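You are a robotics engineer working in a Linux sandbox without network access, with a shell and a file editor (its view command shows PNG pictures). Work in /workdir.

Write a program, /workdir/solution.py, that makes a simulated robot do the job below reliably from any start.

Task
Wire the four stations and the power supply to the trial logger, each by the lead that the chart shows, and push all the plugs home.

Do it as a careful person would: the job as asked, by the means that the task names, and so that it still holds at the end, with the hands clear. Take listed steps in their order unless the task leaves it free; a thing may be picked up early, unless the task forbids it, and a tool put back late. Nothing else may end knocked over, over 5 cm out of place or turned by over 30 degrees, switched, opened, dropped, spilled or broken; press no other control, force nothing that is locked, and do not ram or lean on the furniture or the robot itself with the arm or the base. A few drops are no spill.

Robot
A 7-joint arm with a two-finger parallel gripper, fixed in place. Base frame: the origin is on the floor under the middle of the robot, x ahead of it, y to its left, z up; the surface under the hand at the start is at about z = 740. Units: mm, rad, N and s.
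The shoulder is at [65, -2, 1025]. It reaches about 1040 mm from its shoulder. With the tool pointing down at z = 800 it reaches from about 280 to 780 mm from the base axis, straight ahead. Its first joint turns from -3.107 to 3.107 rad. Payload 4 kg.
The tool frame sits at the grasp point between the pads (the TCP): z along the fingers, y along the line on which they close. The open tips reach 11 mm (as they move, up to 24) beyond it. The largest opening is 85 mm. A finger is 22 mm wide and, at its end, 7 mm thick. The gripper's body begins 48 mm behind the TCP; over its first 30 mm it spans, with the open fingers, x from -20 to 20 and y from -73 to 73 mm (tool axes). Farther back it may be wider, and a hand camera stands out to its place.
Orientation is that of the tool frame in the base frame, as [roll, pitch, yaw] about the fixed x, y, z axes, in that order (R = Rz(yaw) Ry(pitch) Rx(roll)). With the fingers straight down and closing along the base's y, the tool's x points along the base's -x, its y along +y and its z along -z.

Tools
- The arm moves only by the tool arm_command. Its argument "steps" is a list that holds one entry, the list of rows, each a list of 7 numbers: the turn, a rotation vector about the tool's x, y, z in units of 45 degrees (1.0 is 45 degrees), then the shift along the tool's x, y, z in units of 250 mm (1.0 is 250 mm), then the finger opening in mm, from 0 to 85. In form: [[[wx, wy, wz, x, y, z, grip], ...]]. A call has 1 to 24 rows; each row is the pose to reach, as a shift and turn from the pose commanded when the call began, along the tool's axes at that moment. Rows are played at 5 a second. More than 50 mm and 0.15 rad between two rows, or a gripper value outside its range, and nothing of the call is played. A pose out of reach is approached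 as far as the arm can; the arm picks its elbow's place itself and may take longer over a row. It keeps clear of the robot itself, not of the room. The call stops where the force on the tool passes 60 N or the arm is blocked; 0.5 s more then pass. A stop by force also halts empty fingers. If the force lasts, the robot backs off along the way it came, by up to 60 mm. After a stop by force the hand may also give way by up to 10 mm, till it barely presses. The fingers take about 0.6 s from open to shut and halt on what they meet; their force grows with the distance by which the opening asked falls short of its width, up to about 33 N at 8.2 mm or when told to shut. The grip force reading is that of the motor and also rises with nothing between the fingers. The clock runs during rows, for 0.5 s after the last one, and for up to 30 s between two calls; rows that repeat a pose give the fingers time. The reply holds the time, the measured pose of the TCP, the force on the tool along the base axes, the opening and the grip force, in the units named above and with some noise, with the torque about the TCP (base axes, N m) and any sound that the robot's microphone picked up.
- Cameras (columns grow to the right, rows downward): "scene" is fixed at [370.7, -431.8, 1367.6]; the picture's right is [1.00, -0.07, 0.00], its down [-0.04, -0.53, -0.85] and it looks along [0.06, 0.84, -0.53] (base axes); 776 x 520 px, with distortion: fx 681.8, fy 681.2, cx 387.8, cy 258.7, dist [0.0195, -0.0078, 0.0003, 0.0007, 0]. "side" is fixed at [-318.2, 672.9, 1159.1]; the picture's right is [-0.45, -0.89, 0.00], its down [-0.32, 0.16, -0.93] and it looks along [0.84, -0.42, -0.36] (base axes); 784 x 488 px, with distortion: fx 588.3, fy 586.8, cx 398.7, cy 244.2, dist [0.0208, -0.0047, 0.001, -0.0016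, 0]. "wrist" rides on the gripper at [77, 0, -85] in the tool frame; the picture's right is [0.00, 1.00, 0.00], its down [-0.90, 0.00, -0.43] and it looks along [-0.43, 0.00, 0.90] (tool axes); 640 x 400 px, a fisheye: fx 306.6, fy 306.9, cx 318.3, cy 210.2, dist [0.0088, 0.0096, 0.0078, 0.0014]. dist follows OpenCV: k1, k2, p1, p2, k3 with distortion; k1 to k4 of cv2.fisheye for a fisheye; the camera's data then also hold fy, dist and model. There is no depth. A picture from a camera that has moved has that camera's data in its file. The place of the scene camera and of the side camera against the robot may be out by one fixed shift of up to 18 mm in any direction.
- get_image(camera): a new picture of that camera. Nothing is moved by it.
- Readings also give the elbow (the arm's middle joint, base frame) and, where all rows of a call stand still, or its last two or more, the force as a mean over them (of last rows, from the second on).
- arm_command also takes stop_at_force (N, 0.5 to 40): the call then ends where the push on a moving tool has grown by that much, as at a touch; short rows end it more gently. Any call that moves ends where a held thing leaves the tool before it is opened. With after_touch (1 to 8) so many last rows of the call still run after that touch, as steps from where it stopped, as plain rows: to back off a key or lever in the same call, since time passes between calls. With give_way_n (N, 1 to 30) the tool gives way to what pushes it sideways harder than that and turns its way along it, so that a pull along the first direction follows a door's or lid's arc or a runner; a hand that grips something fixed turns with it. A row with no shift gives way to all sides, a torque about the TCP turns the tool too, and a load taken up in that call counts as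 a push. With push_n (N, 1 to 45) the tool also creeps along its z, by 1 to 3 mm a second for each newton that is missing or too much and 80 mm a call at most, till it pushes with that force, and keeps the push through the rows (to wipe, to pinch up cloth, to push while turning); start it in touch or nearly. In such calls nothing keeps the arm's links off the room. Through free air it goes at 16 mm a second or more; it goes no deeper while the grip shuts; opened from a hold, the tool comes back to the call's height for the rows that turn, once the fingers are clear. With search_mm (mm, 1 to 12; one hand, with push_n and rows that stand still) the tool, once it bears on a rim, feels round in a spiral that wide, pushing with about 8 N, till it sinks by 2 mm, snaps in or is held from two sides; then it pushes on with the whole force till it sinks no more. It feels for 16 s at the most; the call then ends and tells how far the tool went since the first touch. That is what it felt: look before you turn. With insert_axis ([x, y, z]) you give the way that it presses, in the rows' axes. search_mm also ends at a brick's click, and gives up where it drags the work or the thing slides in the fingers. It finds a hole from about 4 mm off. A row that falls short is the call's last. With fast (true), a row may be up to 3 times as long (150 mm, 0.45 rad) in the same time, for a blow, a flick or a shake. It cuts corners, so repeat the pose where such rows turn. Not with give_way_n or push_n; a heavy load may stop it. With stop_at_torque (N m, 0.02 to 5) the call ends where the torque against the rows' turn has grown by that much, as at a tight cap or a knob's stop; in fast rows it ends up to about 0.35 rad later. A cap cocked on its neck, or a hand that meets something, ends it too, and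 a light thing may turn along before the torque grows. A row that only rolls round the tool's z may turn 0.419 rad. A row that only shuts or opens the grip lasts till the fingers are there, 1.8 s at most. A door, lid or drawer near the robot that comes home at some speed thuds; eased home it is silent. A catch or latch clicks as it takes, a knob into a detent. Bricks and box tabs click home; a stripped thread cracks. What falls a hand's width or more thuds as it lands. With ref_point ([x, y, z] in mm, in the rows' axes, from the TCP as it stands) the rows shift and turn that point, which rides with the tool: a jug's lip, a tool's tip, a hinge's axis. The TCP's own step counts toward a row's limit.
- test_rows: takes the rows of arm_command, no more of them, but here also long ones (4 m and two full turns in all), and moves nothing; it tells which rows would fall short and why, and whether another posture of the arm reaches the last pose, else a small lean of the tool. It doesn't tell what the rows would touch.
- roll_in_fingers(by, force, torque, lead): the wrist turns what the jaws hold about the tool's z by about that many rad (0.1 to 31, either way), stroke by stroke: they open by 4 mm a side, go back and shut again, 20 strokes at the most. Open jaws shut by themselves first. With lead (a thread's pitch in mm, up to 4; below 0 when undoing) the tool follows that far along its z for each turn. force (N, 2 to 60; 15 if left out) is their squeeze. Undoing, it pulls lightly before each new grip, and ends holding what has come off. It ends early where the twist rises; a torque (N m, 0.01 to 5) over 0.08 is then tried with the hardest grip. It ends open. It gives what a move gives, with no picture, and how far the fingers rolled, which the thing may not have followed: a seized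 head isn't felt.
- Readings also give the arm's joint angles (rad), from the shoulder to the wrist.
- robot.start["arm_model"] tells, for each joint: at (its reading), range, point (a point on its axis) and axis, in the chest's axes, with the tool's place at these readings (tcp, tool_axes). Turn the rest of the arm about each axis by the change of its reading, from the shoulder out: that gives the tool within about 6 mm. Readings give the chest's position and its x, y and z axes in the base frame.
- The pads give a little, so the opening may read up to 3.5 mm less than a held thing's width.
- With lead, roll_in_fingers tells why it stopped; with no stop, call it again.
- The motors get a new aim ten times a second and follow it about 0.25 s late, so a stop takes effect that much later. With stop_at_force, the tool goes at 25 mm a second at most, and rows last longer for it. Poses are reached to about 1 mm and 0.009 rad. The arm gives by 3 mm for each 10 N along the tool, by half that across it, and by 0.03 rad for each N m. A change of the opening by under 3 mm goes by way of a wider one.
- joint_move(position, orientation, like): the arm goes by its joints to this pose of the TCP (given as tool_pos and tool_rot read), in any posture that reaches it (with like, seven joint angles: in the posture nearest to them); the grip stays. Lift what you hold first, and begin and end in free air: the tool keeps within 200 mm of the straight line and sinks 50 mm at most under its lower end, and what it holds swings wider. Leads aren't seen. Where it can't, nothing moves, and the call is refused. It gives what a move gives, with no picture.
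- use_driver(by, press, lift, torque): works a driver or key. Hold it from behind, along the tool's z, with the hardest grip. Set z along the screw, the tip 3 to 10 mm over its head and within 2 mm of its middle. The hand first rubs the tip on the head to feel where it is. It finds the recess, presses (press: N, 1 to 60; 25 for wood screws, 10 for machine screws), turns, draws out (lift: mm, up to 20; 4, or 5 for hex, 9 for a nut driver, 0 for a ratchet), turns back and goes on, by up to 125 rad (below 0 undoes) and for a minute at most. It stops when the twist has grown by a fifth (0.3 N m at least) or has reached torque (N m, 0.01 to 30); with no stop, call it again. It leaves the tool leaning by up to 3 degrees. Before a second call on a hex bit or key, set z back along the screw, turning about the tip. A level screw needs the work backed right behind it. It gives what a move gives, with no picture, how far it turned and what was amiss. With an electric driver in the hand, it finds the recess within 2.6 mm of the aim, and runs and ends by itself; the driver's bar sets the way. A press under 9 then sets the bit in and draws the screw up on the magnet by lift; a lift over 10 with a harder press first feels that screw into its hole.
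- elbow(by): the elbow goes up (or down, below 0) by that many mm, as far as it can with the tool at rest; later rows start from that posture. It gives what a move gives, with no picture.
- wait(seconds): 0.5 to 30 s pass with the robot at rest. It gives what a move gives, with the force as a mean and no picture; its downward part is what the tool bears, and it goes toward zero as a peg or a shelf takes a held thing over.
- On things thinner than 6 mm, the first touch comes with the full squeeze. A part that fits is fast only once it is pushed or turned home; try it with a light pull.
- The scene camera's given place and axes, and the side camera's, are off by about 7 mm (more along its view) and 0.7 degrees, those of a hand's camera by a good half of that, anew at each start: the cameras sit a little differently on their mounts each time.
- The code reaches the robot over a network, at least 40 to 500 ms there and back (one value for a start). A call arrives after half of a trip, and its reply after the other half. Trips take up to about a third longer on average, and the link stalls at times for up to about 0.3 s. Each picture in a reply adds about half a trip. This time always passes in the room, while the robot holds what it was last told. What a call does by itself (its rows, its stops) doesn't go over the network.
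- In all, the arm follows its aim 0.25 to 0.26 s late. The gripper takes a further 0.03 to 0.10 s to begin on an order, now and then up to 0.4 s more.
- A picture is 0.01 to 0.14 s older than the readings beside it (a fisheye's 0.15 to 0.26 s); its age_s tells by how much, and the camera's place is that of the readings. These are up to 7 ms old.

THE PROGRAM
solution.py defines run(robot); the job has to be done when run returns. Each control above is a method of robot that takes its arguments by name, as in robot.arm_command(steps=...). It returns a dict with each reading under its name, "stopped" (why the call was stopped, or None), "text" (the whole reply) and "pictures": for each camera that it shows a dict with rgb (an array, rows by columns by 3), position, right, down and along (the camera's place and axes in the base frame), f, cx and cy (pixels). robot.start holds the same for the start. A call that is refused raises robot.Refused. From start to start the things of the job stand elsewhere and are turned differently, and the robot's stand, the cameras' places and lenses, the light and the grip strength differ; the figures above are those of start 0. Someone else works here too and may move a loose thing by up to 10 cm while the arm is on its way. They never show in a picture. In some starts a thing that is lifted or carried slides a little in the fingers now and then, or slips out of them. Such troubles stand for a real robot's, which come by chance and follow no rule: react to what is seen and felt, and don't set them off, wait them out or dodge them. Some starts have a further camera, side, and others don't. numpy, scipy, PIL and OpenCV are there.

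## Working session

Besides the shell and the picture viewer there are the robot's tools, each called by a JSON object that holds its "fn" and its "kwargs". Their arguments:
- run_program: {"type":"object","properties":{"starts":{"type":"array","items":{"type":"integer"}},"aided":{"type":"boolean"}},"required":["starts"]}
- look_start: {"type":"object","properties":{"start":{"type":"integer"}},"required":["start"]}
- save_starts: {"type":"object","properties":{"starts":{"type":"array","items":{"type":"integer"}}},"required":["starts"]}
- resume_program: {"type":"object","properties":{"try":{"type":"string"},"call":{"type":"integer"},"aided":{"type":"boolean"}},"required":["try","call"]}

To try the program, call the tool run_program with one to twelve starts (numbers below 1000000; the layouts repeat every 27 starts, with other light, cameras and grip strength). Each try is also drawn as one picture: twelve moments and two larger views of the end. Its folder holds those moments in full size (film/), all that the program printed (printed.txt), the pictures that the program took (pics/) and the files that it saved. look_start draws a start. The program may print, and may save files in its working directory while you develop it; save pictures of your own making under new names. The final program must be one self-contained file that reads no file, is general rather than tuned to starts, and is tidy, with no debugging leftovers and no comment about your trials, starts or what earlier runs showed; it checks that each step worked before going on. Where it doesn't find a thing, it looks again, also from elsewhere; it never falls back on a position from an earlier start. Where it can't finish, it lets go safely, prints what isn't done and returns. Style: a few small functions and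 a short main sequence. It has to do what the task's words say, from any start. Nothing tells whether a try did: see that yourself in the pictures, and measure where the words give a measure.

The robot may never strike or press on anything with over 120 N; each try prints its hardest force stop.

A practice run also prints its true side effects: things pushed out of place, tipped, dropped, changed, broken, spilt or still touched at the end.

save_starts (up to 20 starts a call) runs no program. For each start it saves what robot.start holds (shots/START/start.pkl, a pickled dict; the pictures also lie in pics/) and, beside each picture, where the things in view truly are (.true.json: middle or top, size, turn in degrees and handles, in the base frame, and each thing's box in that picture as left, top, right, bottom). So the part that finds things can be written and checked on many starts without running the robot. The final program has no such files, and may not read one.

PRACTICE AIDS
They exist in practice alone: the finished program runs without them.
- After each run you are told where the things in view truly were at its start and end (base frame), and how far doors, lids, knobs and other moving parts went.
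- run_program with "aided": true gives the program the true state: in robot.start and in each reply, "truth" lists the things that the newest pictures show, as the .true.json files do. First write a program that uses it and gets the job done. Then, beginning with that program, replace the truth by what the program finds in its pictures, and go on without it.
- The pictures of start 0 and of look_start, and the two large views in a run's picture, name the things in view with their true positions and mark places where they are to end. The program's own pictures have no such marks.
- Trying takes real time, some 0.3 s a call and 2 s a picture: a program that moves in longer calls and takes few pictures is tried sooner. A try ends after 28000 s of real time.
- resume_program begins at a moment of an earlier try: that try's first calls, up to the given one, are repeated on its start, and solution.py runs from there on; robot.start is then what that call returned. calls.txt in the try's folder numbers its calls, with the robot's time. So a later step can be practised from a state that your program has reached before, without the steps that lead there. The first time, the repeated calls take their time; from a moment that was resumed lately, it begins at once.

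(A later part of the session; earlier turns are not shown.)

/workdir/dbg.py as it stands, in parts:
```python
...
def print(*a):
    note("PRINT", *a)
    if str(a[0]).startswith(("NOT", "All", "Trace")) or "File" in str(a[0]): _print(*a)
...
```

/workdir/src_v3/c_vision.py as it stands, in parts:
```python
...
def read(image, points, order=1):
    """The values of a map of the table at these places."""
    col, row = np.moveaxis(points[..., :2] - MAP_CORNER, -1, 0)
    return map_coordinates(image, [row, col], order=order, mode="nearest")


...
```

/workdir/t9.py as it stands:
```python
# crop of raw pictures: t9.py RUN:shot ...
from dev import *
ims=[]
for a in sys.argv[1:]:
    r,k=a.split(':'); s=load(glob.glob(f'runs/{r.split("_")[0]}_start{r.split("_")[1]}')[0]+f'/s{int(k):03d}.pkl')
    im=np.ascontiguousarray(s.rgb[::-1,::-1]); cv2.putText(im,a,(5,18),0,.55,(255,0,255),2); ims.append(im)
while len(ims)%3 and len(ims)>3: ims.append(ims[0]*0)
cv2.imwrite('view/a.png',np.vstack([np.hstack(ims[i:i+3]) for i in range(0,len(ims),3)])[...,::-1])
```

View /workdir/view/a.png

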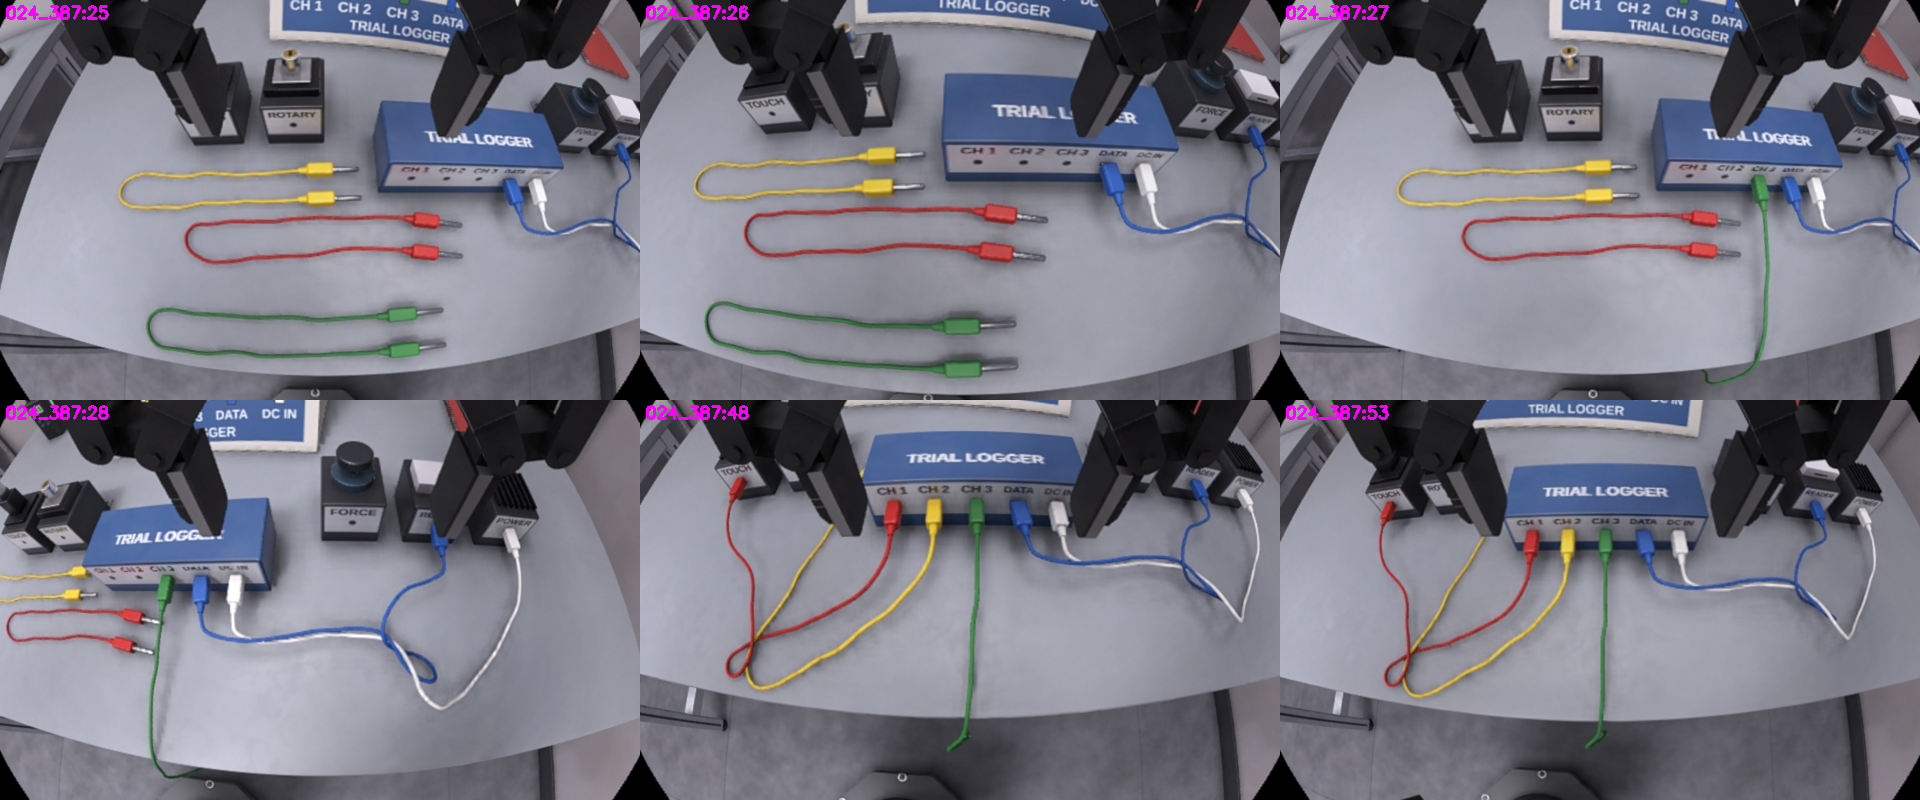

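```bash
cd /workdir && cat > t18.py <<'E'
import glob,re,sys
rows=[]
for run in sorted(glob.glob('runs/0[12]*')):
    try: L=open(run+'/log.txt').read().split('\n')
    except: continue
    n=int(run.split('start')[1]); edge=None; ev=[]
    for l in L:
        if l.startswith('EDGE'): edge=int(l.split()[1])
        if l.startswith('LOOSE'):
            P=[(m[0],*map(float,m[1:])) for m in re.findall(r'(\w)\((-?\d+),(-?\d+),(-?\d+),([\d.]+)\)',l)]
            c,s=l.split('-> ')[1].split(' ',1); ev.append(dict(P=P,c=c[0],s=s,ins=None,res='',thud=False))
        elif ev and l.startswith('INSPECT'): ev[-1]['ins']=list(map(float,re.findall(r'\[([^]]*)\]',l)[0].split()))
        elif ev and l.startswith('PRINT') and not ev[-1]['res']: ev[-1]['res']=l[6:]
        elif ev and 'thud' in l: ev[-1]['thud']=True
    for i,e in enumerate(ev[:-1]):
        T=[p for p in e['P'] if p[0]==e['c']]
        if len(T)==2 and e['ins'] and edge and min(p[2] for p in T)<edge+60:
            T.sort(key=lambda p:abs(p[1]-e['ins'][0])+abs(p[2]-e['ins'][1]))
            after=[p[1:] for p in ev[i+1]['P'] if p[0]==e['c']]
            rows.append((n%27,run[5:],edge,e['c'],T[0][1:4],T[1][1:4],'outer' if T[0][2]<T[1][2] else 'inner',e['s'],'home' if 'home' in e['res'] else e['res'][-22:],after,'THUD' if e['thud'] else ''))
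for r in sorted(rows): print(*r)
E
python3 t18.py | sed 's/\.0//g; s/_start/_/' | cut -c1-150
```

```text
0 019_270 -194 b (48, -167, 172) (51, -131, 177) outer DATA home [(36, -122, -155, 0.91)] 
0 019_270 -194 g (-73, -147, 5) (-76, -111, 6) outer FORCE home [(-33, -117, 141, 0.85)] 
0 023_351 -194 b (48, -168, 165) (52, -131, 176) outer DATA home [(37, -123, -156, 0.91)] 
0 023_351 -194 g (-72, -147, 6) (-76, -111, 6) outer FORCE home [(-29, -113, 124, 0.86)] 
1 014_1 -194 b (125, -159, -173) (122, -123, -174) outer DATA home [(119, -122, -166, 0.59)] 
1 014_1 -194 g (-63, -149, -9) (-62, -114, -1) outer FORCE home [(-33, -94, -6, 0.85)] 
1 017_244 -194 b (125, -160, -174) (121, -124, -173) outer DATA home [(111, -124, -164, 0.61)] 
1 017_244 -194 g (-63, -149, -9) (-63, -114, -1) outer FORCE home [(-27, -89, -0, 0.86)] 
1 020_298 -194 b (125, -159, -174) (121, -123, -174) outer DATA home [(119, -121, -164, 0.62)] 
1 020_298 -194 g (-63, -149, -10) (-63, -113, -1) outer FORCE home [(-35, -97, -12, 0.85)] 
1 023_352 -194 b (125, -159, -174) (121, -123, -174) outer DATA home [(113, -123, -163, 0.67)] 
1 023_352 -194 g (-63, -149, -9) (-63, -113, -1) outer FORCE home [(-49, -110, -20, 0.71)] 
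2 019_272 -194 b (118, -164, -176) (115, -128, -176) outer DATA home [(113, -77, 117, 0.89)] 
2 019_272 -194 g (-58, -162, 10) (-65, -127, 11) outer FORCE home [(-68, -121, 152, 0.84)] 
2 024_380 -194 b (118, -163, -176) (116, -127, -176) outer DATA home [(55, -38, 124, 0.71)] 
2 024_380 -194 g (-57, -163, 11) (-64, -128, 11) outer FORCE home [(-66, -122, 150, 0.84)] 
3 010_3 -194 b (175, -100, 165) (166, -135, 165) inner READER home [(165, -135, 165, 0.89)] 
3 010_3 -194 g (-41, -157, -11) (-37, -122, -10) outer FORCE home [(33, -128, 44, 0.83)] 
3 012_3 -194 b (161, -141, 139) (175, -134, 143) outer DATA  hold of the blue lead [(162, -141, 140, 0.16), (175, -129, 138, 05)] 
3 012_3 -194 b (162, -141, 140) (174, -133, 143) outer DATA  hold of the blue lead [(162, -141, 140, 0.36), (176, -129, 137, 0.26)] 
3 012_3 -194 b (162, -141, 140) (175, -129, 136) outer DATA  hold of the blue lead [(163, -141, 139, 0.47), (175, -134, 143, 0.39)] 
3 012_3 -194 b (162, -141, 140) (175, -129, 138) outer DATA  hold of the blue lead [(164, -141, -88, 03)] 
3 012_3 -194 b (162, -141, 140) (176, -129, 137) outer DATA  hold of the blue lead [(161, -141, 139, 0.25), (175, -134, 143, 0.19)] 
3 012_3 -194 b (175, -130, 140) (162, -141, 140) inner READER  hold of the blue lead [(162, -141, 140, 0.61), (175, -130, 140, 0.53)] 
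3 012_3 -194 g (-41, -157, -11) (-37, -121, -10) outer FORCE home [(-9, -53, 121, 0.85)] 
3 014_3 -194 b (160, -141, 139) (179, -134, 137) outer DATA  hold of the blue lead [(160, -140, 139, 0.5), (180, -133, 137, 0.47)] 
3 014_3 -194 b (160, -141, 139) (179, -133, 137) outer DATA  hold of the blue lead [(162, -141, 140, 0.51), (180, -133, 137, 0.5)] 
3 014_3 -194 b (160, -141, 139) (180, -134, 137) outer DATA  hold of the blue lead [(160, -141, 139, 0.56), (179, -133, 137, 0.5)] 
3 014_3 -194 b (160, -141, 139) (180, -133, 137) outer DATA  hold of the blue lead [(160, -140, 139, 0.44), (180, -133, 137, 0.38)] 
3 014_3 -194 b (160, -141, 140) (180, -134, 137) outer DATA  hold of the blue lead [(161, -141, 140, 0.44), (180, -134, 137, 0.41)] 
3 014_3 -194 b (160, -140, 139) (180, -133, 137) outer DATA  hold of the blue lead [(160, -141, 140, 0.47), (180, -133, 137, 0.38)] 
3 014_3 -194 b (177, -130, 137) (162, -141, 140) inner READER  hold of the blue lead [(162, -141, 140, 0.61), (177, -130, 137, 0.59)] 
3 014_3 -194 b (177, -130, 137) (162, -141, 141) inner READER  hold of the blue lead [(162, -141, 140, 0.65), (177, -130, 137, 0.62)] 
3 014_3 -194 b (177, -129, 136) (162, -141, 140) inner READER  hold of the blue lead [(177, -129, 137, 0.68), (162, -141, 140, 0.67)] 
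3 014_3 -194 b (180, -134, 137) (161, -141, 139) inner READER  hold of the blue lead [(160, -141, 140, 0.57), (180, -134, 137, 0.41)] 
3 014_3 -194 b (180, -134, 137) (161, -141, 140) inner READER  hold of the blue lead [(160, -141, 139, 0.5), (180, -133, 137, 0.37)] 
3 014_3 -194 b (180, -133, 137) (160, -140, 139) inner READER  hold of the blue lead [(161, -141, 139, 0.47), (180, -134, 137, 0.43)] 
3 014_3 -194 b (180, -133, 137) (162, -141, 140) inner READER  hold of the blue lead [(160, -141, 139, 0.53), (179, -134, 137, 0.47)] 
3 014_3 -194 g (-41, -157, -11) (-37, -122, -10) outer FORCE home [(-12, -58, 120, 0.86)] 
3 015_219 -194 b (183, -125, 135) (166, -139, 145) inner READER  brought into the open [(200, -64, 131, 0.92), (138, -131, 112, 0.9)] 
3 015_219 -194 g (-41, -158, -11) (-36, -122, -11) outer FORCE home [(-9, -56, 118, 0.88)] 
3 020_300 -194 b (173, -116, 142) (164, -136, 157) inner READER  brought into the open [(198, -73, 148, 0.8), (208, -54, 134, 0.78)] 
3 020_300 -194 g (-41, -157, -11) (-36, -121, -10) outer FORCE home [(52, -42, 72, 0.83)] 
3 023_354 -194 b (174, -118, 141) (164, -137, 155) inner READER  brought into the open [(195, -74, 146, 0.92), (214, -47, 122, 0.91)] 
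3 023_354 -194 g (-42, -157, -11) (-37, -122, -11) outer FORCE home [(28, -42, 111, 0.88)] 
4 019_274 -194 b (77, -159, -164) (77, -120, 179) outer DATA home [(4, -90, -178, 0.9)] 
4 019_274 -194 g (-105, -159, -6) (-101, -123, -5) outer FORCE home [(-56, -84, 127, 0.86)] 
4 024_382 -194 b (78, -158, -164) (79, -119, 178) outer DATA home [(3, -91, -176, 0.9)] 
4 024_382 -194 g (-104, -159, -6) (-101, -123, -5) outer FORCE home [(-54, -82, 134, 0.86)] 
5 015_221 -194 b (80, -171, 171) (96, -140, 173) outer DATA home [(75, -82, 138, 0.87)] 
5 015_221 -194 g (-76, -154, -11) (-69, -119, -10) outer FORCE home [(-13, -82, 123, 0.84)] 
5 020_302 -194 b (80, -171, 170) (95, -140, 173) outer DATA home [(77, -97, 149, 0.88)] 
5 020_302 -194 g (-75, -155, -11) (-69, -119, -10) outer FORCE home [(-12, -86, 125, 0.87)] 
5 023_356 -194 b (79, -171, 171) (95, -140, 174) outer DATA home [(82, -75, 129, 0.62)] 
5 023_356 -194 g (-77, -154, -11) (-70, -119, -10) outer FORCE home [(-10, -83, 125, 0.84)] 
6 017_249 -194 b (18, -117, -157) (29, -149, -156) inner DATA home [(9, -151, -169, 0.9)] 
6 017_249 -194 b (33, -150, -157) (18, -117, -157) outer DATA ped out of the fingers [(18, -117, -157, 0.89), (29, -149, -156, 0.87)] 
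6 017_249 -194 g (-107, -149, 9) (-113, -113, 10) outer FORCE home [(-100, -101, 150, 0.83)] 
6 020_303 -194 b (32, -151, -157) (18, -118, -157) outer DATA home [(12, -116, -142, 0.9)] 
6 020_303 -194 g (-107, -149, 9) (-115, -115, 10) outer FORCE home [(-116, -102, 76, 0.82)] 
6 023_357 -194 b (32, -149, -157) (18, -116, -158) outer DATA home [(17, -116, -157, 0.89)] 
6 023_357 -194 g (-107, -149, 10) (-116, -114, 10) outer FORCE home [(-116, -101, 78, 0.84)] 
7 010_7 -194 b (110, -133, -176) (117, -161, -172) inner READER home [(118, -160, -164, 0.89)] 
7 010_7 -194 g (-89, -156, 9) (-94, -121, 9) outer FORCE home [(-91, -122, 153, 0.87)] 
7 012_7 -194 b (114, -133, -175) (117, -161, -171) inner READER home [(123, -157, -162, 0.89)] 
7 012_7 -194 g (-89, -157, 9) (-94, -121, 9) outer FORCE home [(-89, -122, 152, 0.87)] 
7 014_7 -194 b (117, -161, -171) (113, -134, -173) outer DATA home [(13, -153, -151, 0.9)] 
7 014_7 -194 g (-89, -156, 8) (-94, -120, 9) outer FORCE home [(-87, -121, 152, 0.86)] 
7 015_223 -194 b (117, -161, -170) (113, -134, -173) outer READER home [(131, -120, -156, 0.86)] 
7 015_223 -194 g (-88, -157, 8) (-94, -121, 9) outer FORCE home [(-91, -123, 152, 0.88)] 
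7 017_250 -194 b (117, -161, -170) (113, -133, -174) outer DATA home [(12, -153, -151, 0.9)] 
7 017_250 -194 g (-89, -157, 8) (-94, -121, 9) outer FORCE home [(-99, -125, 154, 0.88)] 
7 020_304 -194 b (6, -137, -166) (36, -102, 150) outer DATA home [(-5, -86, 179, 0.89)] 
7 020_304 -194 b (19, -157, -176) (19, -137, -171) outer DATA  brought into the open [(36, -102, 150, 0.9), (6, -137, -166, 0.89)] 
7 020_304 -194 g (-89, -156, 9) (-94, -121, 9) outer FORCE home [(-83, -119, 149, 0.84)] 
7 023_358 -194 b (109, -163, 170) (77, -135, -178) outer DATA home [(67, -131, -152, 0.89)] 
7 023_358 -194 g (-89, -157, 8) (-94, -121, 9) outer FORCE home [(-83, -121, 150, 0.85)] 
8 019_278 -194 b (75, -156, -180) (75, -119, 180) outer DATA home [(76, -120, -176, 0.78)] 
8 019_278 -194 g (-45, -144, 6) (-49, -108, 7) outer FORCE home [(-1, -90, 123, 0.85)] 
8 023_359 -194 b (75, -156, -180) (74, -119, -179) outer DATA home [(77, -120, -177, 0.77)] 
8 023_359 -194 g (-44, -144, 7) (-48, -108, 8) outer FORCE home [(-0, -91, 123, 0.83)] 
9 019_279 -194 b (95, -154, -168) (78, -122, -169) outer DATA home [(9, -116, -156, 0.9)] 
9 019_279 -194 g (-92, -171, 1) (-93, -135, 2) outer FORCE home [(-103, -117, 151, 0.89)] 
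9 024_387 -195 b (93, -155, -168) (72, -124, -169) outer DATA home [(18, -121, -150, 0.9)] 
9 024_387 -195 g (-93, -135, 2) (-92, -171, 1) inner CH 3 home [] THUD
10 019_280 -194 b (50, -154, 172) (56, -120, 179) outer DATA home [(26, -112, -158, 0.88)] 
10 019_280 -194 g (-46, -163, 6) (-50, -127, 7) outer FORCE home [(-26, -107, 119, 0.84)] 
10 024_388 -194 b (108, -163, 172) (114, -128, 172) outer DATA home [(69, -47, 119, 0.66)] 
10 024_388 -194 g (-46, -163, 6) (-50, -127, 7) outer FORCE home [(-27, -108, 117, 0.86)] 
11 012_11 -194 b (156, -128, 177) (166, -150, -158) inner READER  hold of the blue lead [(166, -150, -158, 0.59), (295, -117, 8, 0.53)] 
11 012_11 -194 b (156, -128, 177) (166, -150, -158) inner READER  hold of the blue lead [(166, -150, -158, 0.69), (156, -128, 178, 0.58)] 
11 012_11 -194 b (156, -128, 178) (166, -150, -158) inner READER  hold of the blue lead [(166, -150, -158, 0.84), (156, -128, 178, 0.71)] 
11 012_11 -194 b (157, -128, 179) (166, -150, -158) inner READER  hold of the blue lead [(166, -150, -158, 0.48), (156, -128, 178, 0.37)] 
11 012_11 -194 b (165, -149, -159) (294, -117, 10) outer READER e fingers (gap 3 mm) [(167, -155, -156, 0.47), (176, -143, 69, 0.13)] 
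11 012_11 -194 b (166, -150, -158) (156, -128, 177) outer READER  hold of the blue lead [(166, -150, -158, 0.48), (156, -128, 178, 0.47)] 
11 012_11 -194 b (166, -150, -158) (156, -128, 178) outer DATA  hold of the blue lead [(166, -150, -158, 0.74), (156, -128, 177, 0.71)] 
11 012_11 -194 b (166, -150, -158) (156, -128, 178) outer READER  hold of the blue lead [(166, -150, -158, 0.58), (156, -128, 178, 0.57)] 
11 012_11 -194 b (295, -117, 8) (166, -150, -158) inner READER e fingers (gap 3.2 mm) [(166, -150, -158, 0.57), (156, -128, 177, 0.46)] 
11 012_11 -194 g (-69, -149, -3) (-68, -114, 1) outer FORCE home [(-0, -42, 109, 0.8)] 
11 012_11 -194 r (-13, -51, 109) (23, -135, -56) inner CH 1 e hold of the red lead [(87, -195, 158, 0.38), (120, -206, -15, 0.34)] 
11 012_11 -194 r (13, -121, 124) (21, -135, -53) inner CH 1 t down beside the lead [(86, -194, 158, 0.37), (120, -206, -16, 0.35)] 
11 012_11 -194 r (16, -125, 122) (23, -136, -51) inner CH 1 e hold of the red lead [(23, -137, -52, 0.48), (116, -204, -16, 0.33)] 
11 012_11 -194 r (16, -124, 122) (24, -138, -52) inner CH 1 e hold of the red lead [(23, -136, -51, 0.47), (118, -206, -20, 0.32)] 
11 012_11 -194 r (16, -123, 122) (122, -213, -27) inner TOUCH e hold of the red lead [(22, -136, -52, 0.48), (124, -208, -17, 0.39)] 
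11 012_11 -194 r (18, -134, -53) (59, -182, 149) inner CH 1 e hold of the red lead [(48, -172, 145, 0.42), (37, -161, 139, 0.41)] 
11 012_11 -194 r (20, -132, -52) (120, -206, -16) inner CH 1 e hold of the red lead [(16, -123, 122, 0.47), (122, -213, -27, 0.36)] 
11 012_11 -194 r (22, -136, -52) (124, -208, -17) inner CH 1 e hold of the red lead [(22, -135, -57, 0.48), (120, -206, -16, 0.35)] 
11 012_11 -194 r (22, -135, -58) (125, -208, -17) inner CH 1 e hold of the red lead [(23, -135, -56, 0.47), (-13, -51, 109, 0.41)] 
11 012_11 -194 r (23, -137, -52) (116, -204, -16) inner CH 1 e hold of the red lead [(20, -132, -52, 0.47), (120, -206, -16, 0.34)] 
11 012_11 -194 r (23, -136, -51) (118, -206, -20) inner CH 1 e hold of the red lead [(23, -136, -51, 0.49), (16, -125, 122, 0.48)] 
11 014_11 -194 b (155, -119, -162) (166, -150, -157) inner READER home [(197, -135, -171, 0.9)] 
11 014_11 -194 g (-69, -149, -3) (-68, -114, 1) outer FORCE home [(-1, -43, 109, 0.82)] 
11 014_11 -194 r (-20, -42, 106) (22, -140, -54) inner CH 1 e hold of the red lead [(-20, -42, 106, 0.56), (-34, -50, 113, 0.51)] 
11 015_200 -194 b (156, -120, -163) (166, -150, -157) inner READER home [(193, -138, -171, 0.9)] 
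11 015_200 -194 g (-69, -150, -3) (-68, -115, 1) outer FORCE home [(-1, -43, 109, 0.81)] 
11 015_200 -194 r (112, -211, -28) (-34, -50, 111) outer CH 1 e hold of the red lead [(-34, -50, 111, 0.59), (112, -211, -28, 0.57)] 
11 015_200 -194 r (113, -212, -27) (-34, -50, 111) outer CH 1 e hold of the red lead [(112, -211, -28, 0.6), (-34, -50, 111, 0.59)] 
11 017_254 -194 b (155, -119, -163) (166, -150, -157) inner READER home [(190, -139, -172, 0.9)] 
11 017_254 -194 g (-69, -149, -3) (-68, -114, 1) outer FORCE home [(-1, -42, 109, 0.81)] 
11 020_308 -194 b (162, -118, -174) (166, -150, -157) inner READER home [(174, -146, -176, 0.89)] 
11 020_308 -194 g (-69, -149, -3) (-68, -114, 1) outer FORCE home [(-0, -45, 105, 0.8)] 
11 020_308 -194 r (91, -207, -28) (-14, -44, 99) outer CH 1  brought into the open [(-55, -79, -158, 0.84), (-67, -60, 178, 0.82)] THUD
11 023_362 -194 b (160, -118, -169) (166, -150, -157) inner READER home [(183, -144, -173, 0.9)] 
11 023_362 -194 g (-69, -149, -3) (-68, -113, 1) outer FORCE home [(-1, -47, 106, 0.8)] 
11 023_362 -194 r (94, -206, -30) (-29, -46, 104) outer CH 1  brought into the open [(-66, -24, 149, 0.66), (-78, -35, 155, 0.61)] 
12 014_12 -194 g (-60, -156, -17) (-49, -121, -17) outer FORCE home [(34, -75, 97, 0.86)] 
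12 015_201 -194 g (-60, -155, -17) (-49, -120, -17) outer FORCE home [(63, -153, -33, 0.84)] 
12 017_255 -194 g (-61, -155, -17) (-49, -120, -17) outer FORCE home [(54, -55, 78, 0.59)] 
12 020_309 -194 g (-60, -155, -17) (-49, -121, -17) outer FORCE home [(33, -60, 102, 0.87)] 
12 023_363 -195 g (-60, -155, -17) (-49, -121, -17) outer FORCE home [(34, -45, 106, 0.87)] 
13 017_256 -194 b (87, -157, 176) (94, -121, 176) outer DATA home [(30, -46, 132, 0.89)] 
13 017_256 -194 g (-48, -151, 10) (-55, -115, 11) outer FORCE home [(-28, -107, 125, 0.84)] 
13 020_310 -194 b (88, -157, 176) (94, -121, 176) outer DATA home [(33, -47, 132, 0.89)] 
13 020_310 -194 g (-48, -151, 10) (-55, -115, 11) outer FORCE home [(-32, -110, 118, 0.84)] 
13 023_364 -194 b (88, -156, 177) (94, -120, 176) outer DATA home [(28, -44, 131, 0.88)] 
13 023_364 -194 g (-48, -151, 10) (-54, -116, 11) outer FORCE home [(-8, -98, 113, 0.83)] 
14 017_257 -194 b (22, -165, -176) (22, -129, 175) outer DATA home [(-6, -128, -173, 0.9)] 
14 017_257 -194 g (-70, -153, -6) (-66, -117, -4) outer FORCE home [(-25, -65, 123, 0.87)] 
14 020_311 -194 b (22, -164, -176) (22, -128, 175) outer DATA t down beside the lead [(22, -128, 175, 0.91), (22, -164, -176, 0.86)] 
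14 020_311 -194 b (22, -128, 175) (22, -164, -176) inner DATA home [(16, -168, 167, 0.91)] 
14 020_311 -194 g (-70, -153, -6) (-65, -118, -6) outer FORCE home [(12, -41, 114, 0.89)] 
14 024_392 -194 b (22, -165, -175) (23, -129, 174) outer DATA home [(-5, -127, -170, 0.9)] 
14 024_392 -194 g (-70, -153, -6) (-65, -117, -5) outer FORCE home [(11, -42, 115, 0.86)] 
15 019_285 -194 b (79, -160, 164) (89, -126, 164) outer DATA home [(89, -124, 168, 0.89)] 
15 019_285 -194 g (-42, -149, -14) (-35, -113, -10) outer FORCE home [(15, -93, -20, 0.86)] 
15 019_285 -194 r (-65, -40, 2) (-11, -140, -3) inner CH 1 home [(-3, -136, 14, 0.88)] 
15 024_393 -194 b (79, -160, 164) (89, -125, 164) outer DATA home [(89, -124, 167, 0.88)] 
15 024_393 -194 g (-42, -149, -14) (-35, -114, -10) outer FORCE home [(15, -99, -25, 0.82)] 
15 024_393 -194 r (-65, -40, 2) (-6, -147, 4) inner CH 1 home [(-6, -147, 5, 0.88)] 
16 017_259 -194 b (14, -155, 168) (22, -120, 167) outer DATA home [(20, -117, -179, 0.9)] 
16 017_259 -194 g (-77, -152, -3) (-75, -116, -3) outer FORCE home [(-31, -85, 130, 0.85)] 
16 024_394 -194 b (14, -155, 168) (22, -120, 167) outer DATA home [(20, -117, 180, 0.9)] 
16 024_394 -194 g (-77, -152, -3) (-75, -116, -2) outer FORCE home [(-26, -73, 116, 0.85)] 
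17 010_17 -194 b (43, -162, 175) (40, -127, 171) outer DATA home [(33, -124, -172, 0.9)] 
17 010_17 -194 g (-131, -154, -15) (-132, -116, -20) outer FORCE home [(-20, -52, 26, 0.86)] 
17 017_260 -194 b (40, -162, 174) (41, -127, 172) outer DATA home [(36, -125, -176, 0.9)] 
17 017_260 -194 g (-131, -155, -15) (-132, -117, -20) outer FORCE home [(-27, -53, 28, 0.87)] 
17 023_368 -194 b (42, -164, 175) (40, -128, 171) outer DATA home [(34, -126, -174, 0.91)] 
17 023_368 -194 g (-132, -154, -15) (-132, -116, -20) outer FORCE home [(-33, -67, 9, 0.85)] 
17 023_368 -194 r (22, -165, 45) (-90, -40, 66) outer TOUCH home [(-97, -47, 34, 0.89)] 
18 012_18 -195 b (79, -122, 159) (76, -156, 177) inner READER home [(62, -149, 149, 0.9)] 
18 012_18 -195 g (-117, -157, 2) (-118, -121, 2) outer FORCE home [(-72, -94, 139, 0.83)] 
18 015_207 -194 b (79, -155, -179) (78, -119, -179) outer READER home [(80, -120, 177, 0.9)] 
18 015_207 -194 g (-116, -157, 1) (-117, -121, 2) outer FORCE home [(-75, -91, 140, 0.86)] 
18 020_315 -194 b (78, -156, -180) (77, -120, -179) outer READER home [(88, -121, 168, 0.89)] 
18 020_315 -194 g (-117, -157, 2) (-117, -120, 2) outer FORCE home [(-76, -92, 137, 0.85)] 
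18 024_396 -194 b (79, -156, -180) (78, -120, -179) outer READER home [(89, -120, 169, 0.9)] 
18 024_396 -194 g (-117, -156, 2) (-118, -120, 2) outer FORCE home [(-83, -84, 140, 0.83)] 
19 010_19 -195 b (113, -137, 177) (117, -156, -175) inner READER e fingers (gap 0.2 mm) [(272, 39, 87, 0.89), (146, -139, 169, 0.87)] 
19 010_19 -195 b (115, -133, 175) (121, -158, -172) inner READER e fingers (gap 0 mm) [(119, -167, -171, 0.83), (113, -146, -179, 0.69)] 
19 010_19 -195 b (119, -167, -171) (113, -146, -179) outer DATA e fingers (gap 0 mm) [(117, -156, -175, 0.68), (113, -136, 177, 0.63)] 
19 010_19 -195 b (272, 39, 87) (146, -139, 169) inner READER home [(146, -139, 169, 0.86)] 
19 010_19 -195 g (-147, -155, 7) (-152, -119, 7) outer FORCE home [(-94, -109, 150, 0.85)] 
19 012_19 -195 b (115, -132, 174) (122, -158, -173) inner READER  hold of the blue lead [(122, -158, -173, 0.2), (116, -132, 175, 09)] 
19 012_19 -195 b (115, -132, 175) (121, -158, -173) inner READER  hold of the blue lead [(122, -158, -173, 0.79), (115, -132, 174, 0.69)] 
19 012_19 -195 b (115, -132, 175) (122, -158, -173) inner READER  hold of the blue lead [(122, -158, -173, 0.59), (116, -132, 174, 0.49)] 
19 012_19 -195 b (116, -132, 174) (122, -158, -173) inner READER  hold of the blue lead [(121, -157, -173, 0.69), (115, -132, 174, 0.58)] 
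19 012_19 -195 b (116, -132, 174) (122, -158, -173) inner READER  hold of the blue lead [(122, -158, -173, 0.1)] 
19 012_19 -195 b (116, -132, 174) (122, -158, -173) inner READER  hold of the blue lead [(122, -158, -173, 0.29), (116, -132, 174, 0.19)] 
19 012_19 -195 b (116, -132, 174) (122, -158, -173) inner READER  hold of the blue lead [(122, -158, -173, 0.39), (115, -132, 175, 0.28)] 
19 012_19 -195 b (116, -132, 174) (122, -158, -173) inner READER  hold of the blue lead [(122, -158, -173, 0.49), (116, -132, 174, 0.39)] 
19 012_19 -195 b (116, -132, 174) (122, -158, -173) inner READER  hold of the blue lead [(122, -158, -173, 0.9), (115, -132, 174, 0.79)] 
19 012_19 -195 b (121, -157, -173) (115, -132, 174) outer DATA  hold of the blue lead [(122, -158, -173, 0.59), (115, -132, 175, 0.59)] 
19 012_19 -195 b (122, -158, -173) (115, -132, 174) outer DATA  hold of the blue lead [(122, -158, -173, 0.69), (115, -132, 174, 0.69)] 
19 012_19 -195 b (122, -158, -173) (115, -132, 174) outer DATA  hold of the blue lead [(122, -158, -173, 0.79), (116, -132, 174, 0.79)] 
19 012_19 -195 b (122, -158, -173) (115, -132, 175) outer DATA  hold of the blue lead [(116, -132, 174, 0.3), (122, -158, -173, 0.3)] 
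19 012_19 -195 b (122, -158, -173) (116, -132, 174) outer DATA  hold of the blue lead [(122, -158, -173, 0.19), (115, -132, 174, 0.19)] 
19 012_19 -195 b (122, -158, -173) (116, -132, 174) outer DATA  hold of the blue lead [(122, -158, -173, 0.39), (116, -132, 174, 0.38)] 
19 012_19 -195 b (122, -158, -173) (116, -132, 174) outer DATA  hold of the blue lead [(122, -158, -173, 0.5), (116, -132, 174, 0.5)] 
19 012_19 -195 b (122, -158, -173) (116, -132, 175) outer DATA  hold of the blue lead [(122, -158, -173, 09), (116, -132, 174, 09)] 
19 012_19 -195 g (-151, -120, 7) (-147, -155, 7) inner FORCE home [(194, -198, -90, 0.42)] 
19 012_19 -195 g (-147, -155, 7) (-151, -120, 7) outer FORCE t down beside the lead [(-151, -120, 7, 0.89), (-147, -155, 7, 0.81)] 
19 014_19 -195 b (121, -157, -172) (127, -123, -164) outer DATA t down beside the lead [(127, -124, -164, 0.91), (121, -158, -172, 0.87)] 
19 014_19 -195 b (127, -124, -164) (121, -158, -172) inner DATA home [(113, -160, 162, 0.9)] 
19 014_19 -195 g (-147, -155, 7) (-151, -120, 7) outer FORCE home [(-96, -115, 152, 0.85)] 
19 015_208 -194 b (116, -159, -169) (108, -142, -168) outer DATA  brought into the open [(151, -127, -165, 0.86), (189, -63, 159, 0.79)] 
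19 015_208 -194 g (-147, -155, 7) (-151, -119, 7) outer FORCE home [(-97, -112, 152, 0.87)] 
19 017_262 -194 b (121, -157, -172) (126, -123, -164) outer DATA home [(75, -117, -125, 0.92)] 
19 017_262 -194 g (-147, -155, 7) (-151, -119, 7) outer FORCE home [(-95, -110, 151, 0.87)] 
19 019_289 -194 b (122, -158, -172) (127, -124, -164) outer DATA home [(87, -119, -121, 0.88)] 
19 019_289 -194 g (-147, -155, 7) (-152, -119, 8) outer FORCE home [(-98, -116, 153, 0.77)] 
19 024_397 -194 b (122, -157, -172) (127, -123, -164) outer DATA home [(74, -115, -127, 0.92)] 
19 024_397 -194 g (-147, -155, 6) (-151, -119, 7) outer FORCE home [(-99, -116, 152, 0.88)] 
20 019_290 -194 b (168, -101, -170) (172, -138, -171) inner READER home [(181, -137, 180, 0.9)] 
20 019_290 -194 g (-77, -154, -19) (-49, -117, -9) outer FORCE home [(-48, -114, -27, 0.67)] 
20 023_371 -194 b (167, -101, -171) (173, -137, -170) inner READER home [(175, -137, -175, 0.69)] 
20 023_371 -194 g (-77, -155, -19) (-48, -119, -9) outer FORCE home [(-44, -116, -29, 0.5)] 
20 024_398 -194 b (167, -101, -171) (173, -137, -170) inner READER home [(177, -138, -175, 0.68)] 
20 024_398 -194 g (-77, -155, -19) (-48, -119, -9) outer FORCE home [(-46, -113, -26, 0.69)] 
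20 024_425 -194 b (167, -102, -171) (174, -138, -171) inner READER home [(193, -134, -176, 0.62)] 
20 024_425 -194 g (-77, -155, -19) (-48, -119, -9) outer FORCE home [(-45, -117, -30, 0.52)] 
20 024_425 -194 r (-105, -56, 132) (35, -199, 142) inner TOUCH home [(-51, -207, -66, 0.44)] 
21 012_21 -194 b (160, -157, -158) (146, -124, -159) outer DATA home [(144, -120, -146, 0.67)] 
21 014_21 -194 b (146, -124, -159) (160, -157, -158) inner READER home [(204, -133, -178, 0.88)] 
21 014_21 -194 g (-163, -142, -11) (-167, -121, -19) outer FORCE  brought into the open [(-166, -120, -27, 0.89), (-138, -6, -10, 0.87)] 
21 015_210 -194 b (146, -124, -158) (160, -157, -158) inner READER home [(203, -133, -179, 0.87)] 
21 015_210 -194 g (-164, -141, -11) (-167, -120, -19) outer FORCE  brought into the open [(-167, -120, -26, 0.91), (-174, -33, 12, 0.88)] 
21 017_264 -194 b (147, -123, -158) (161, -156, -158) inner READER home [(191, -146, -176, 0.89)] 
21 017_264 -194 g (-163, -143, -11) (-166, -122, -19) outer FORCE home [(-113, -77, 26, 0.78)] 
21 019_291 -194 b (160, -157, -158) (146, -123, -159) outer DATA home [(120, -62, 89, 0.9)] 
21 019_291 -194 g (-164, -141, -11) (-167, -120, -19) outer FORCE home [(-102, -75, 18, 0.78)] 
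21 024_399 -194 b (161, -157, -158) (147, -123, -159) outer DATA ped out of the fingers [(110, -109, 174, 0.91), (146, -124, -156, 0.78)] 
21 024_399 -194 g (-163, -142, -11) (-167, -121, -19) outer FORCE home [(-98, -75, 16, 0.78)] 
22 012_22 -194 b (123, -120, 150) (105, -151, 151) inner READER home [(103, -151, 147, 0.91)] 
22 012_22 -194 g (-123, -164, 11) (-131, -128, 12) outer FORCE home [(-140, -139, 165, 0.89)] 
22 017_265 -194 b (104, -151, 150) (123, -120, 150) outer DATA home [(121, -117, 136, 0.88)] 
22 017_265 -194 g (-123, -163, 11) (-131, -128, 12) outer FORCE home [(-152, -143, 168, 0.91)] 
23 019_293 -195 b (70, -165, -180) (80, -131, 166) outer DATA home [(36, -84, 162, 0.84)] 
23 019_293 -195 g (-83, -156, -4) (-80, -120, -4) outer FORCE home [(-17, -113, 116, 0.84)] 
24 012_24 -194 b (138, -122, -157) (152, -153, -162) inner READER  hold of the blue lead [(152, -153, -163, 0.73), (138, -123, -157, 0.62)] 
24 012_24 -194 b (152, -153, -162) (138, -122, -157) outer DATA home [(96, -69, -178, 0.79)] 
24 012_24 -194 b (152, -149, -163) (139, -123, -157) outer DATA t down beside the lead [(152, -153, -162, 0.72), (138, -122, -157, 0.72)] 
24 012_24 -194 g (-74, -155, 11) (-81, -119, 11) outer FORCE home [(-40, -113, 132, 0.88)] 
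24 014_24 -194 b (153, -157, -157) (139, -123, -157) outer DATA home [(47, -83, -155, 0.86)] 
24 014_24 -194 g (-74, -155, 11) (-81, -119, 11) outer FORCE home [(-40, -112, 132, 0.88)] 
24 015_213 -194 b (139, -123, -157) (153, -156, -157) inner DATA home [(153, -156, -157, 0.89)] 
24 015_213 -194 g (-75, -155, 11) (-82, -120, 11) outer FORCE home [(-47, -117, 120, 0.84)] 
24 020_321 -194 b (139, -123, -157) (153, -157, -157) inner DATA home [(153, -157, -157, 0.89)] 
24 020_321 -194 g (-75, -154, 11) (-82, -119, 11) outer FORCE home [(-44, -115, 126, 0.83)] 
25 019_295 -194 b (55, -150, 177) (57, -115, 176) outer DATA g did not go into DATA [(9, -79, 91, 0.74), (-5, -78, 95, 0.7)] 
25 019_295 -194 g (-71, -153, 2) (-72, -117, 3) outer FORCE home [(-45, -88, 117, 0.9)] 
26 015_215 -194 b (127, -163, 173) (135, -128, 162) outer DATA home [(129, -124, 133, 0.86)] 
26 020_323 -194 b (129, -161, 173) (136, -126, 165) outer DATA home [(157, -106, 100, 0.89)] 
```

```bash
cd /workdir && python3 - <<'E'
import glob,re
for r in ['024_start425','023_start362','024_start393','023_start363','023_start368','023_start354']:
    L=open(f'runs/{r}/log.txt').read().split('\n'); shot=0; out=[]
    for l in L:
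        if l.startswith('SHOT'): shot=int(l.split()[1])
        if l.startswith('LOOSE') and '-> green' in l: out.append(shot)
    print(r,out)
E
```

```text
024_start425 [28, 31]
023_start362 [29, 36]
024_start393 [25, 28]
023_start363 [29, 45, 49]
023_start368 [24, 27, 33, 37, 43]
023_start354 [22, 25]
```

```bash
cd /workdir && python3 t9.py 024_425:29 024_425:32 024_425:35 023_362:30 023_362:37 023_362:39 023_363:30 023_363:32 023_368:28 && echo ok
```

```text
ok
```

View /workdir/view/a.png

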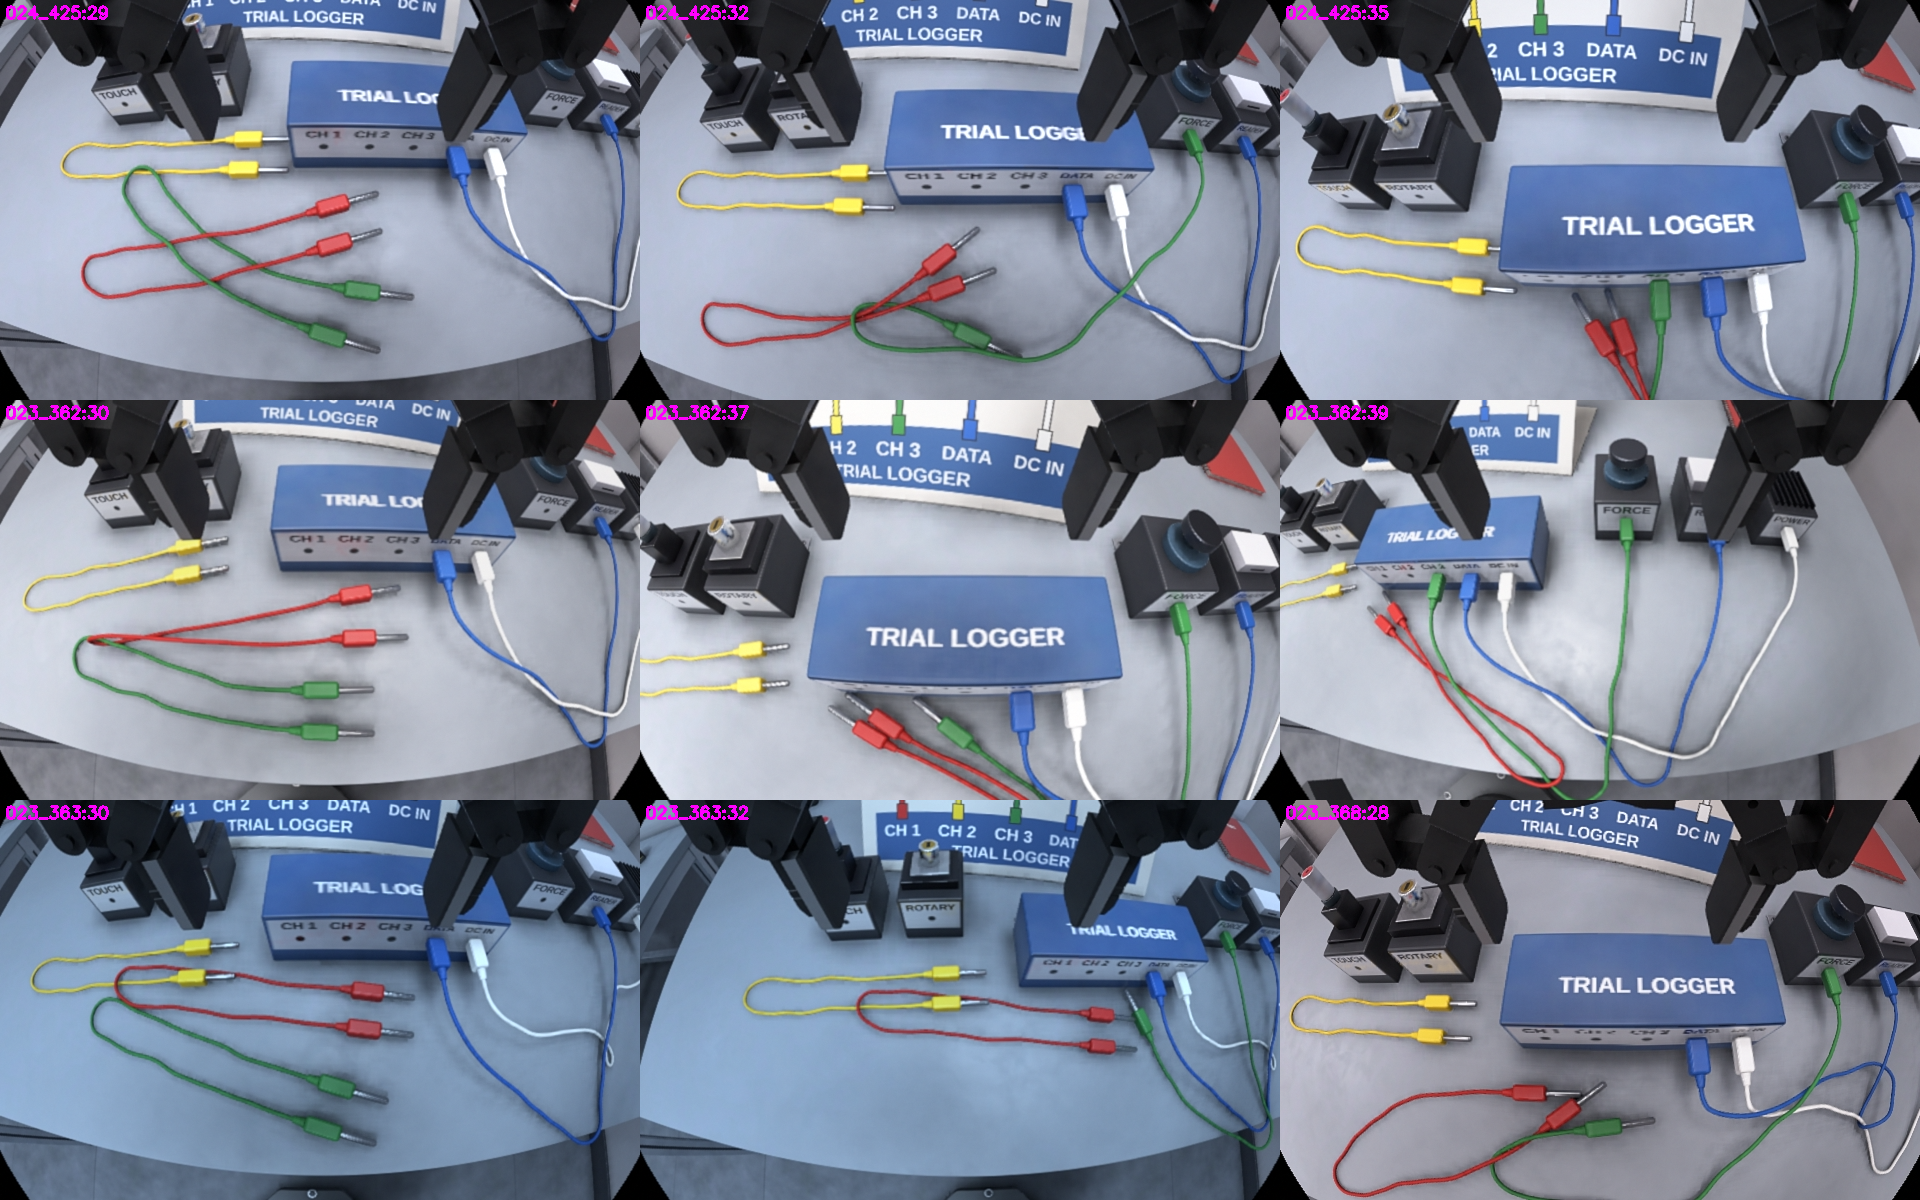

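```bash
cd /workdir && python3 sm.py runs/024_start425 1123 1420 | grep -v "travel\|settle" | cut -c1-130 | awk 'NR<=75'; python3 t9.py 024_425:85 024_425:90 024_425:93 024_425:96 024_425:100 024_425:104 && echo ok
```

```text
SHOT 84 look<find_loose
LOOSE r(-51,-207,-66,0.44) -> red CH 1
SHOT 85 look<inspect<inspect
INSPECT red [-59.6 -207.1 7. ] -84 0.51 cable 36 err 
SHOT 86 look<bring_out
GRIP [-66.9 -165.5 25. ] [99. 2. 0.] [42.8 -2. 16.5] False 0.4 9
move<pick<bring_out t1148 p[-66.6 -165.1 43.4] a[99. 2.1 0.2] F[0.1 0.4 -0.3] gap 16.5 
move<pick<bring_out t1153 p[-65.6 -165.5 24.9] a[98.9 2.1 0.2] F[1.1 0.7 0.7] gap 16.5 STOP 5: force; the commanded pos
set_grip<pick<bring_out t1155 p[-65.6 -165.5 24.9] a[99. 2.1 0.2] F[0. 0.1 0.3] gap 2.3 
move<go<carry<put_down t1160 p[-65.5 -165.1 126.5] a[99. 2. -0.2] F[0.3 1. -1.8] gap 2.3 
move<go<carry<put_down t1168 p[-238.9 -83.8 125.1] a[98.9 1.9 -0. ] F[5.2 1.2 -1.9] gap 2.3 
move<put_down<bring_out t1174 p[-246.9 -40.9 27. ] a[99.2 2.2 0.2] F[2. -0.1 -0.2] gap 2.3 
set_grip<let_go<put_down<bring_out t1176 p[-247.2 -41.4 26.8] a[99.1 2.1 0.2] F[1.3 -0.3 0.1] gap 8.7 
move<let_go<put_down<bring_out t1180 p[-247.2 -41.7 106.2] a[99.1 2.1 0.2] F[2.3 -0.3 -0.4] gap 8.7 
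PRINT red plug brought into the open
SHOT 87 look<find_loose
SHOT 88 look<find_loose
LOOSE r(-251,-190,-97,0.88) -> red CH 1
SHOT 89 look<inspect<inspect
INSPECT red [-250.9 -189.7 7. ] -94 0.88 cable 36 err 
GRIP [-253. -181.7 28.6] [-94.3 15. -7. ] [-1.9 0. 23. ] True 0.2 14
move<pick t1219 p[-251.4 -182.6 44.1] a[-94.5 15.2 -6.9] F[1.1 -1.4 -0.8] gap 21.3 
move<pick t1222 p[-253.7 -181.4 28.2] a[-94.6 14.7 -7.2] F[-0.6 0.4 0. ] gap 21.3 
set_grip<pick t1224 p[-253.7 -181.4 28.7] a[-94.6 14.7 -7.2] F[-0.4 -0.4 1.1] gap 14.6 
move<go<carry t1227 p[-253.1 -180.9 83.9] a[-94.6 14.7 -7.2] F[-0.5 0.8 -0.3] gap 14.6 
move<go<carry t1232 p[-166.2 -124.4 82.2] a[177.9 15.2 -3.8] F[-0.2 1.1 1. ] gap 14.6 
move<go<carry t1238 p[-80.6 -68.5 84. ] a[90.2 15. 0.1] F[-0.2 -0.1 -0.1] gap 14.6 
move t1240 p[-80.6 -67.5 62. ] a[89.7 15.1 0.1] F[0.5 -0.2 -0.9] gap 14.6 
move<push_home t1245 p[-79.6 -49. 61.9] a[89.8 14.7 0. ] F[0.7 -2.3 -1.7] gap 14.6 
move<push_home t1249 p[-79.4 -25.4 61.8] a[89.8 14.2 0.1] F[0.9 -2.8 -0.8] gap 13.9 STOP 13: force; the commanded po
move<push_home t1251 p[-79.4 -24.4 62.4] a[89.8 13.4 0. ] F[2.1 -6.1 2.3] gap 13.9 STOP 7: force; the commanded pos
move<push_home t1253 p[-79.3 -25.1 62.4] a[89.8 13.4 0. ] F[1.9 -0.9 0.4] gap 13.9 STOP 6: force; the commanded pos
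set_grip<let_go t1255 p[-79.6 -25.2 62.2] a[89.8 13.5 0. ] F[-0.2 -0.1 -0.1] gap 20.7 
move<let_go t1258 p[-79.3 -25.6 103.8] a[89.7 13.4 0. ] F[-0.2 0.1 -0.1] gap 20.7 
PRINT red plug is home in CH 1
SHOT 90 look<measure_plugs<press_all
OUT POWER -1.535317358629881
SHOT 91 look<measure_plugs<press_all
OUT READER -1.7502699046179475
SHOT 92 look<measure_plugs<press_all
OUT FORCE -1.7038785921747597
SHOT 93 look<measure_plugs<press_all
OUT DC IN -0.630586263175597
OUT DATA inf
OUT CH 3 2.369413736824403
SHOT 94 look<measure_plugs<press_all
OUT DATA inf
OUT CH 3 2.8749902332110038
OUT CH 2 -0.6250097667889962
SHOT 95 look<measure_plugs<press_all
OUT DATA inf
OUT CH 3 2.8825022591741845
OUT CH 1 2.8825022591741845
SHOT 96 look<measure_plugs<press_all
OUT CH 3 3.8802866565672405
OUT CH 1 2.8802866565672405
SHOT 97 look<measure_plugs<press_all
OUT ROTARY -1.6284739892911517
SHOT 98 look<measure_plugs<press_all
OUT TOUCH -1.6356519292095155
GRIP [-304. 41.9 62.2] (90, np.float64(15.0), 0) [-2.6 0. 22.9] False 0.2 14.5
move<pick<press t1319 p[-305. 41.2 76.9] a[89.9 15.3 -0. ] F[-0.6 0.1 0.6] gap 21.9 
move<pick<press t1322 p[-304.8 40.2 61.7] a[89.8 15. 0. ] F[-0.5 -0.8 0.7] gap 21.9 
set_grip<pick<press t1324 p[-304. 40.7 62. ] a[89.8 15. 0. ] F[1.3 -0. 0.5] gap 13.9 
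move<press<press_all t1326 p[-304. 40.8 62.4] a[89.8 14.6 0.1] F[2. 0.1 -0.2] gap 13.9 STOP 5: force; the commanded pos
set_grip<let_go<press<press_all t1327 p[-305.1 41.4 62.3] a[89.7 15.3 0. ] F[0.5 -0.5 0.1] gap 20.9 
move<let_go<press<press_all t1330 p[-305.3 40.7 104.9] a[89.7 15.3 0. ] F[0.1 0.1 -0.4] gap 20.9 
GRIP [-204.9 41.5 63.2] (90, np.float64(15.0), 0) [-2.5 0. 24.1] False 0.2 15.0
move<pick<press t1333 p[-204.9 42. 79.3] a[89.8 14.9 0. ] F[-1. -0.3 0.2] gap 21.6 
move<pick<press t1335 p[-205.3 40.8 62.3] a[89.8 14.9 -0.1] F[-0.9 -0.4 -0.1] gap 21.6 
set_grip<pick<press t1337 p[-205.1 40.5 62.8] a[89.8 14.8 0. ] F[0.9 -1. -0.1] gap 14.3 
move<press<press_all t1339 p[-204.7 40.5 62.9] a[90.2 14.6 -0.1] F[0.8 -1.9 0.4] gap 14.3 STOP 5: force; the commanded pos
set_grip<let_go<press<press_all t1341 p[-205.2 40.8 62.5] a[90.1 15.2 -0.2] F[0.1 -0.4 0.2] gap 20.7 
move<let_go<press<press_all t1343 p[-206. 42. 104.7] a[90.1 15.2 -0.2] F[-0.3 0.6 0.5] gap 20.7 
GRIP [-79.3 -27.4 62.4] (90, np.float64(15.0), 0) [-2.2 0. 23. ] True 0.2 14.6
ok
```

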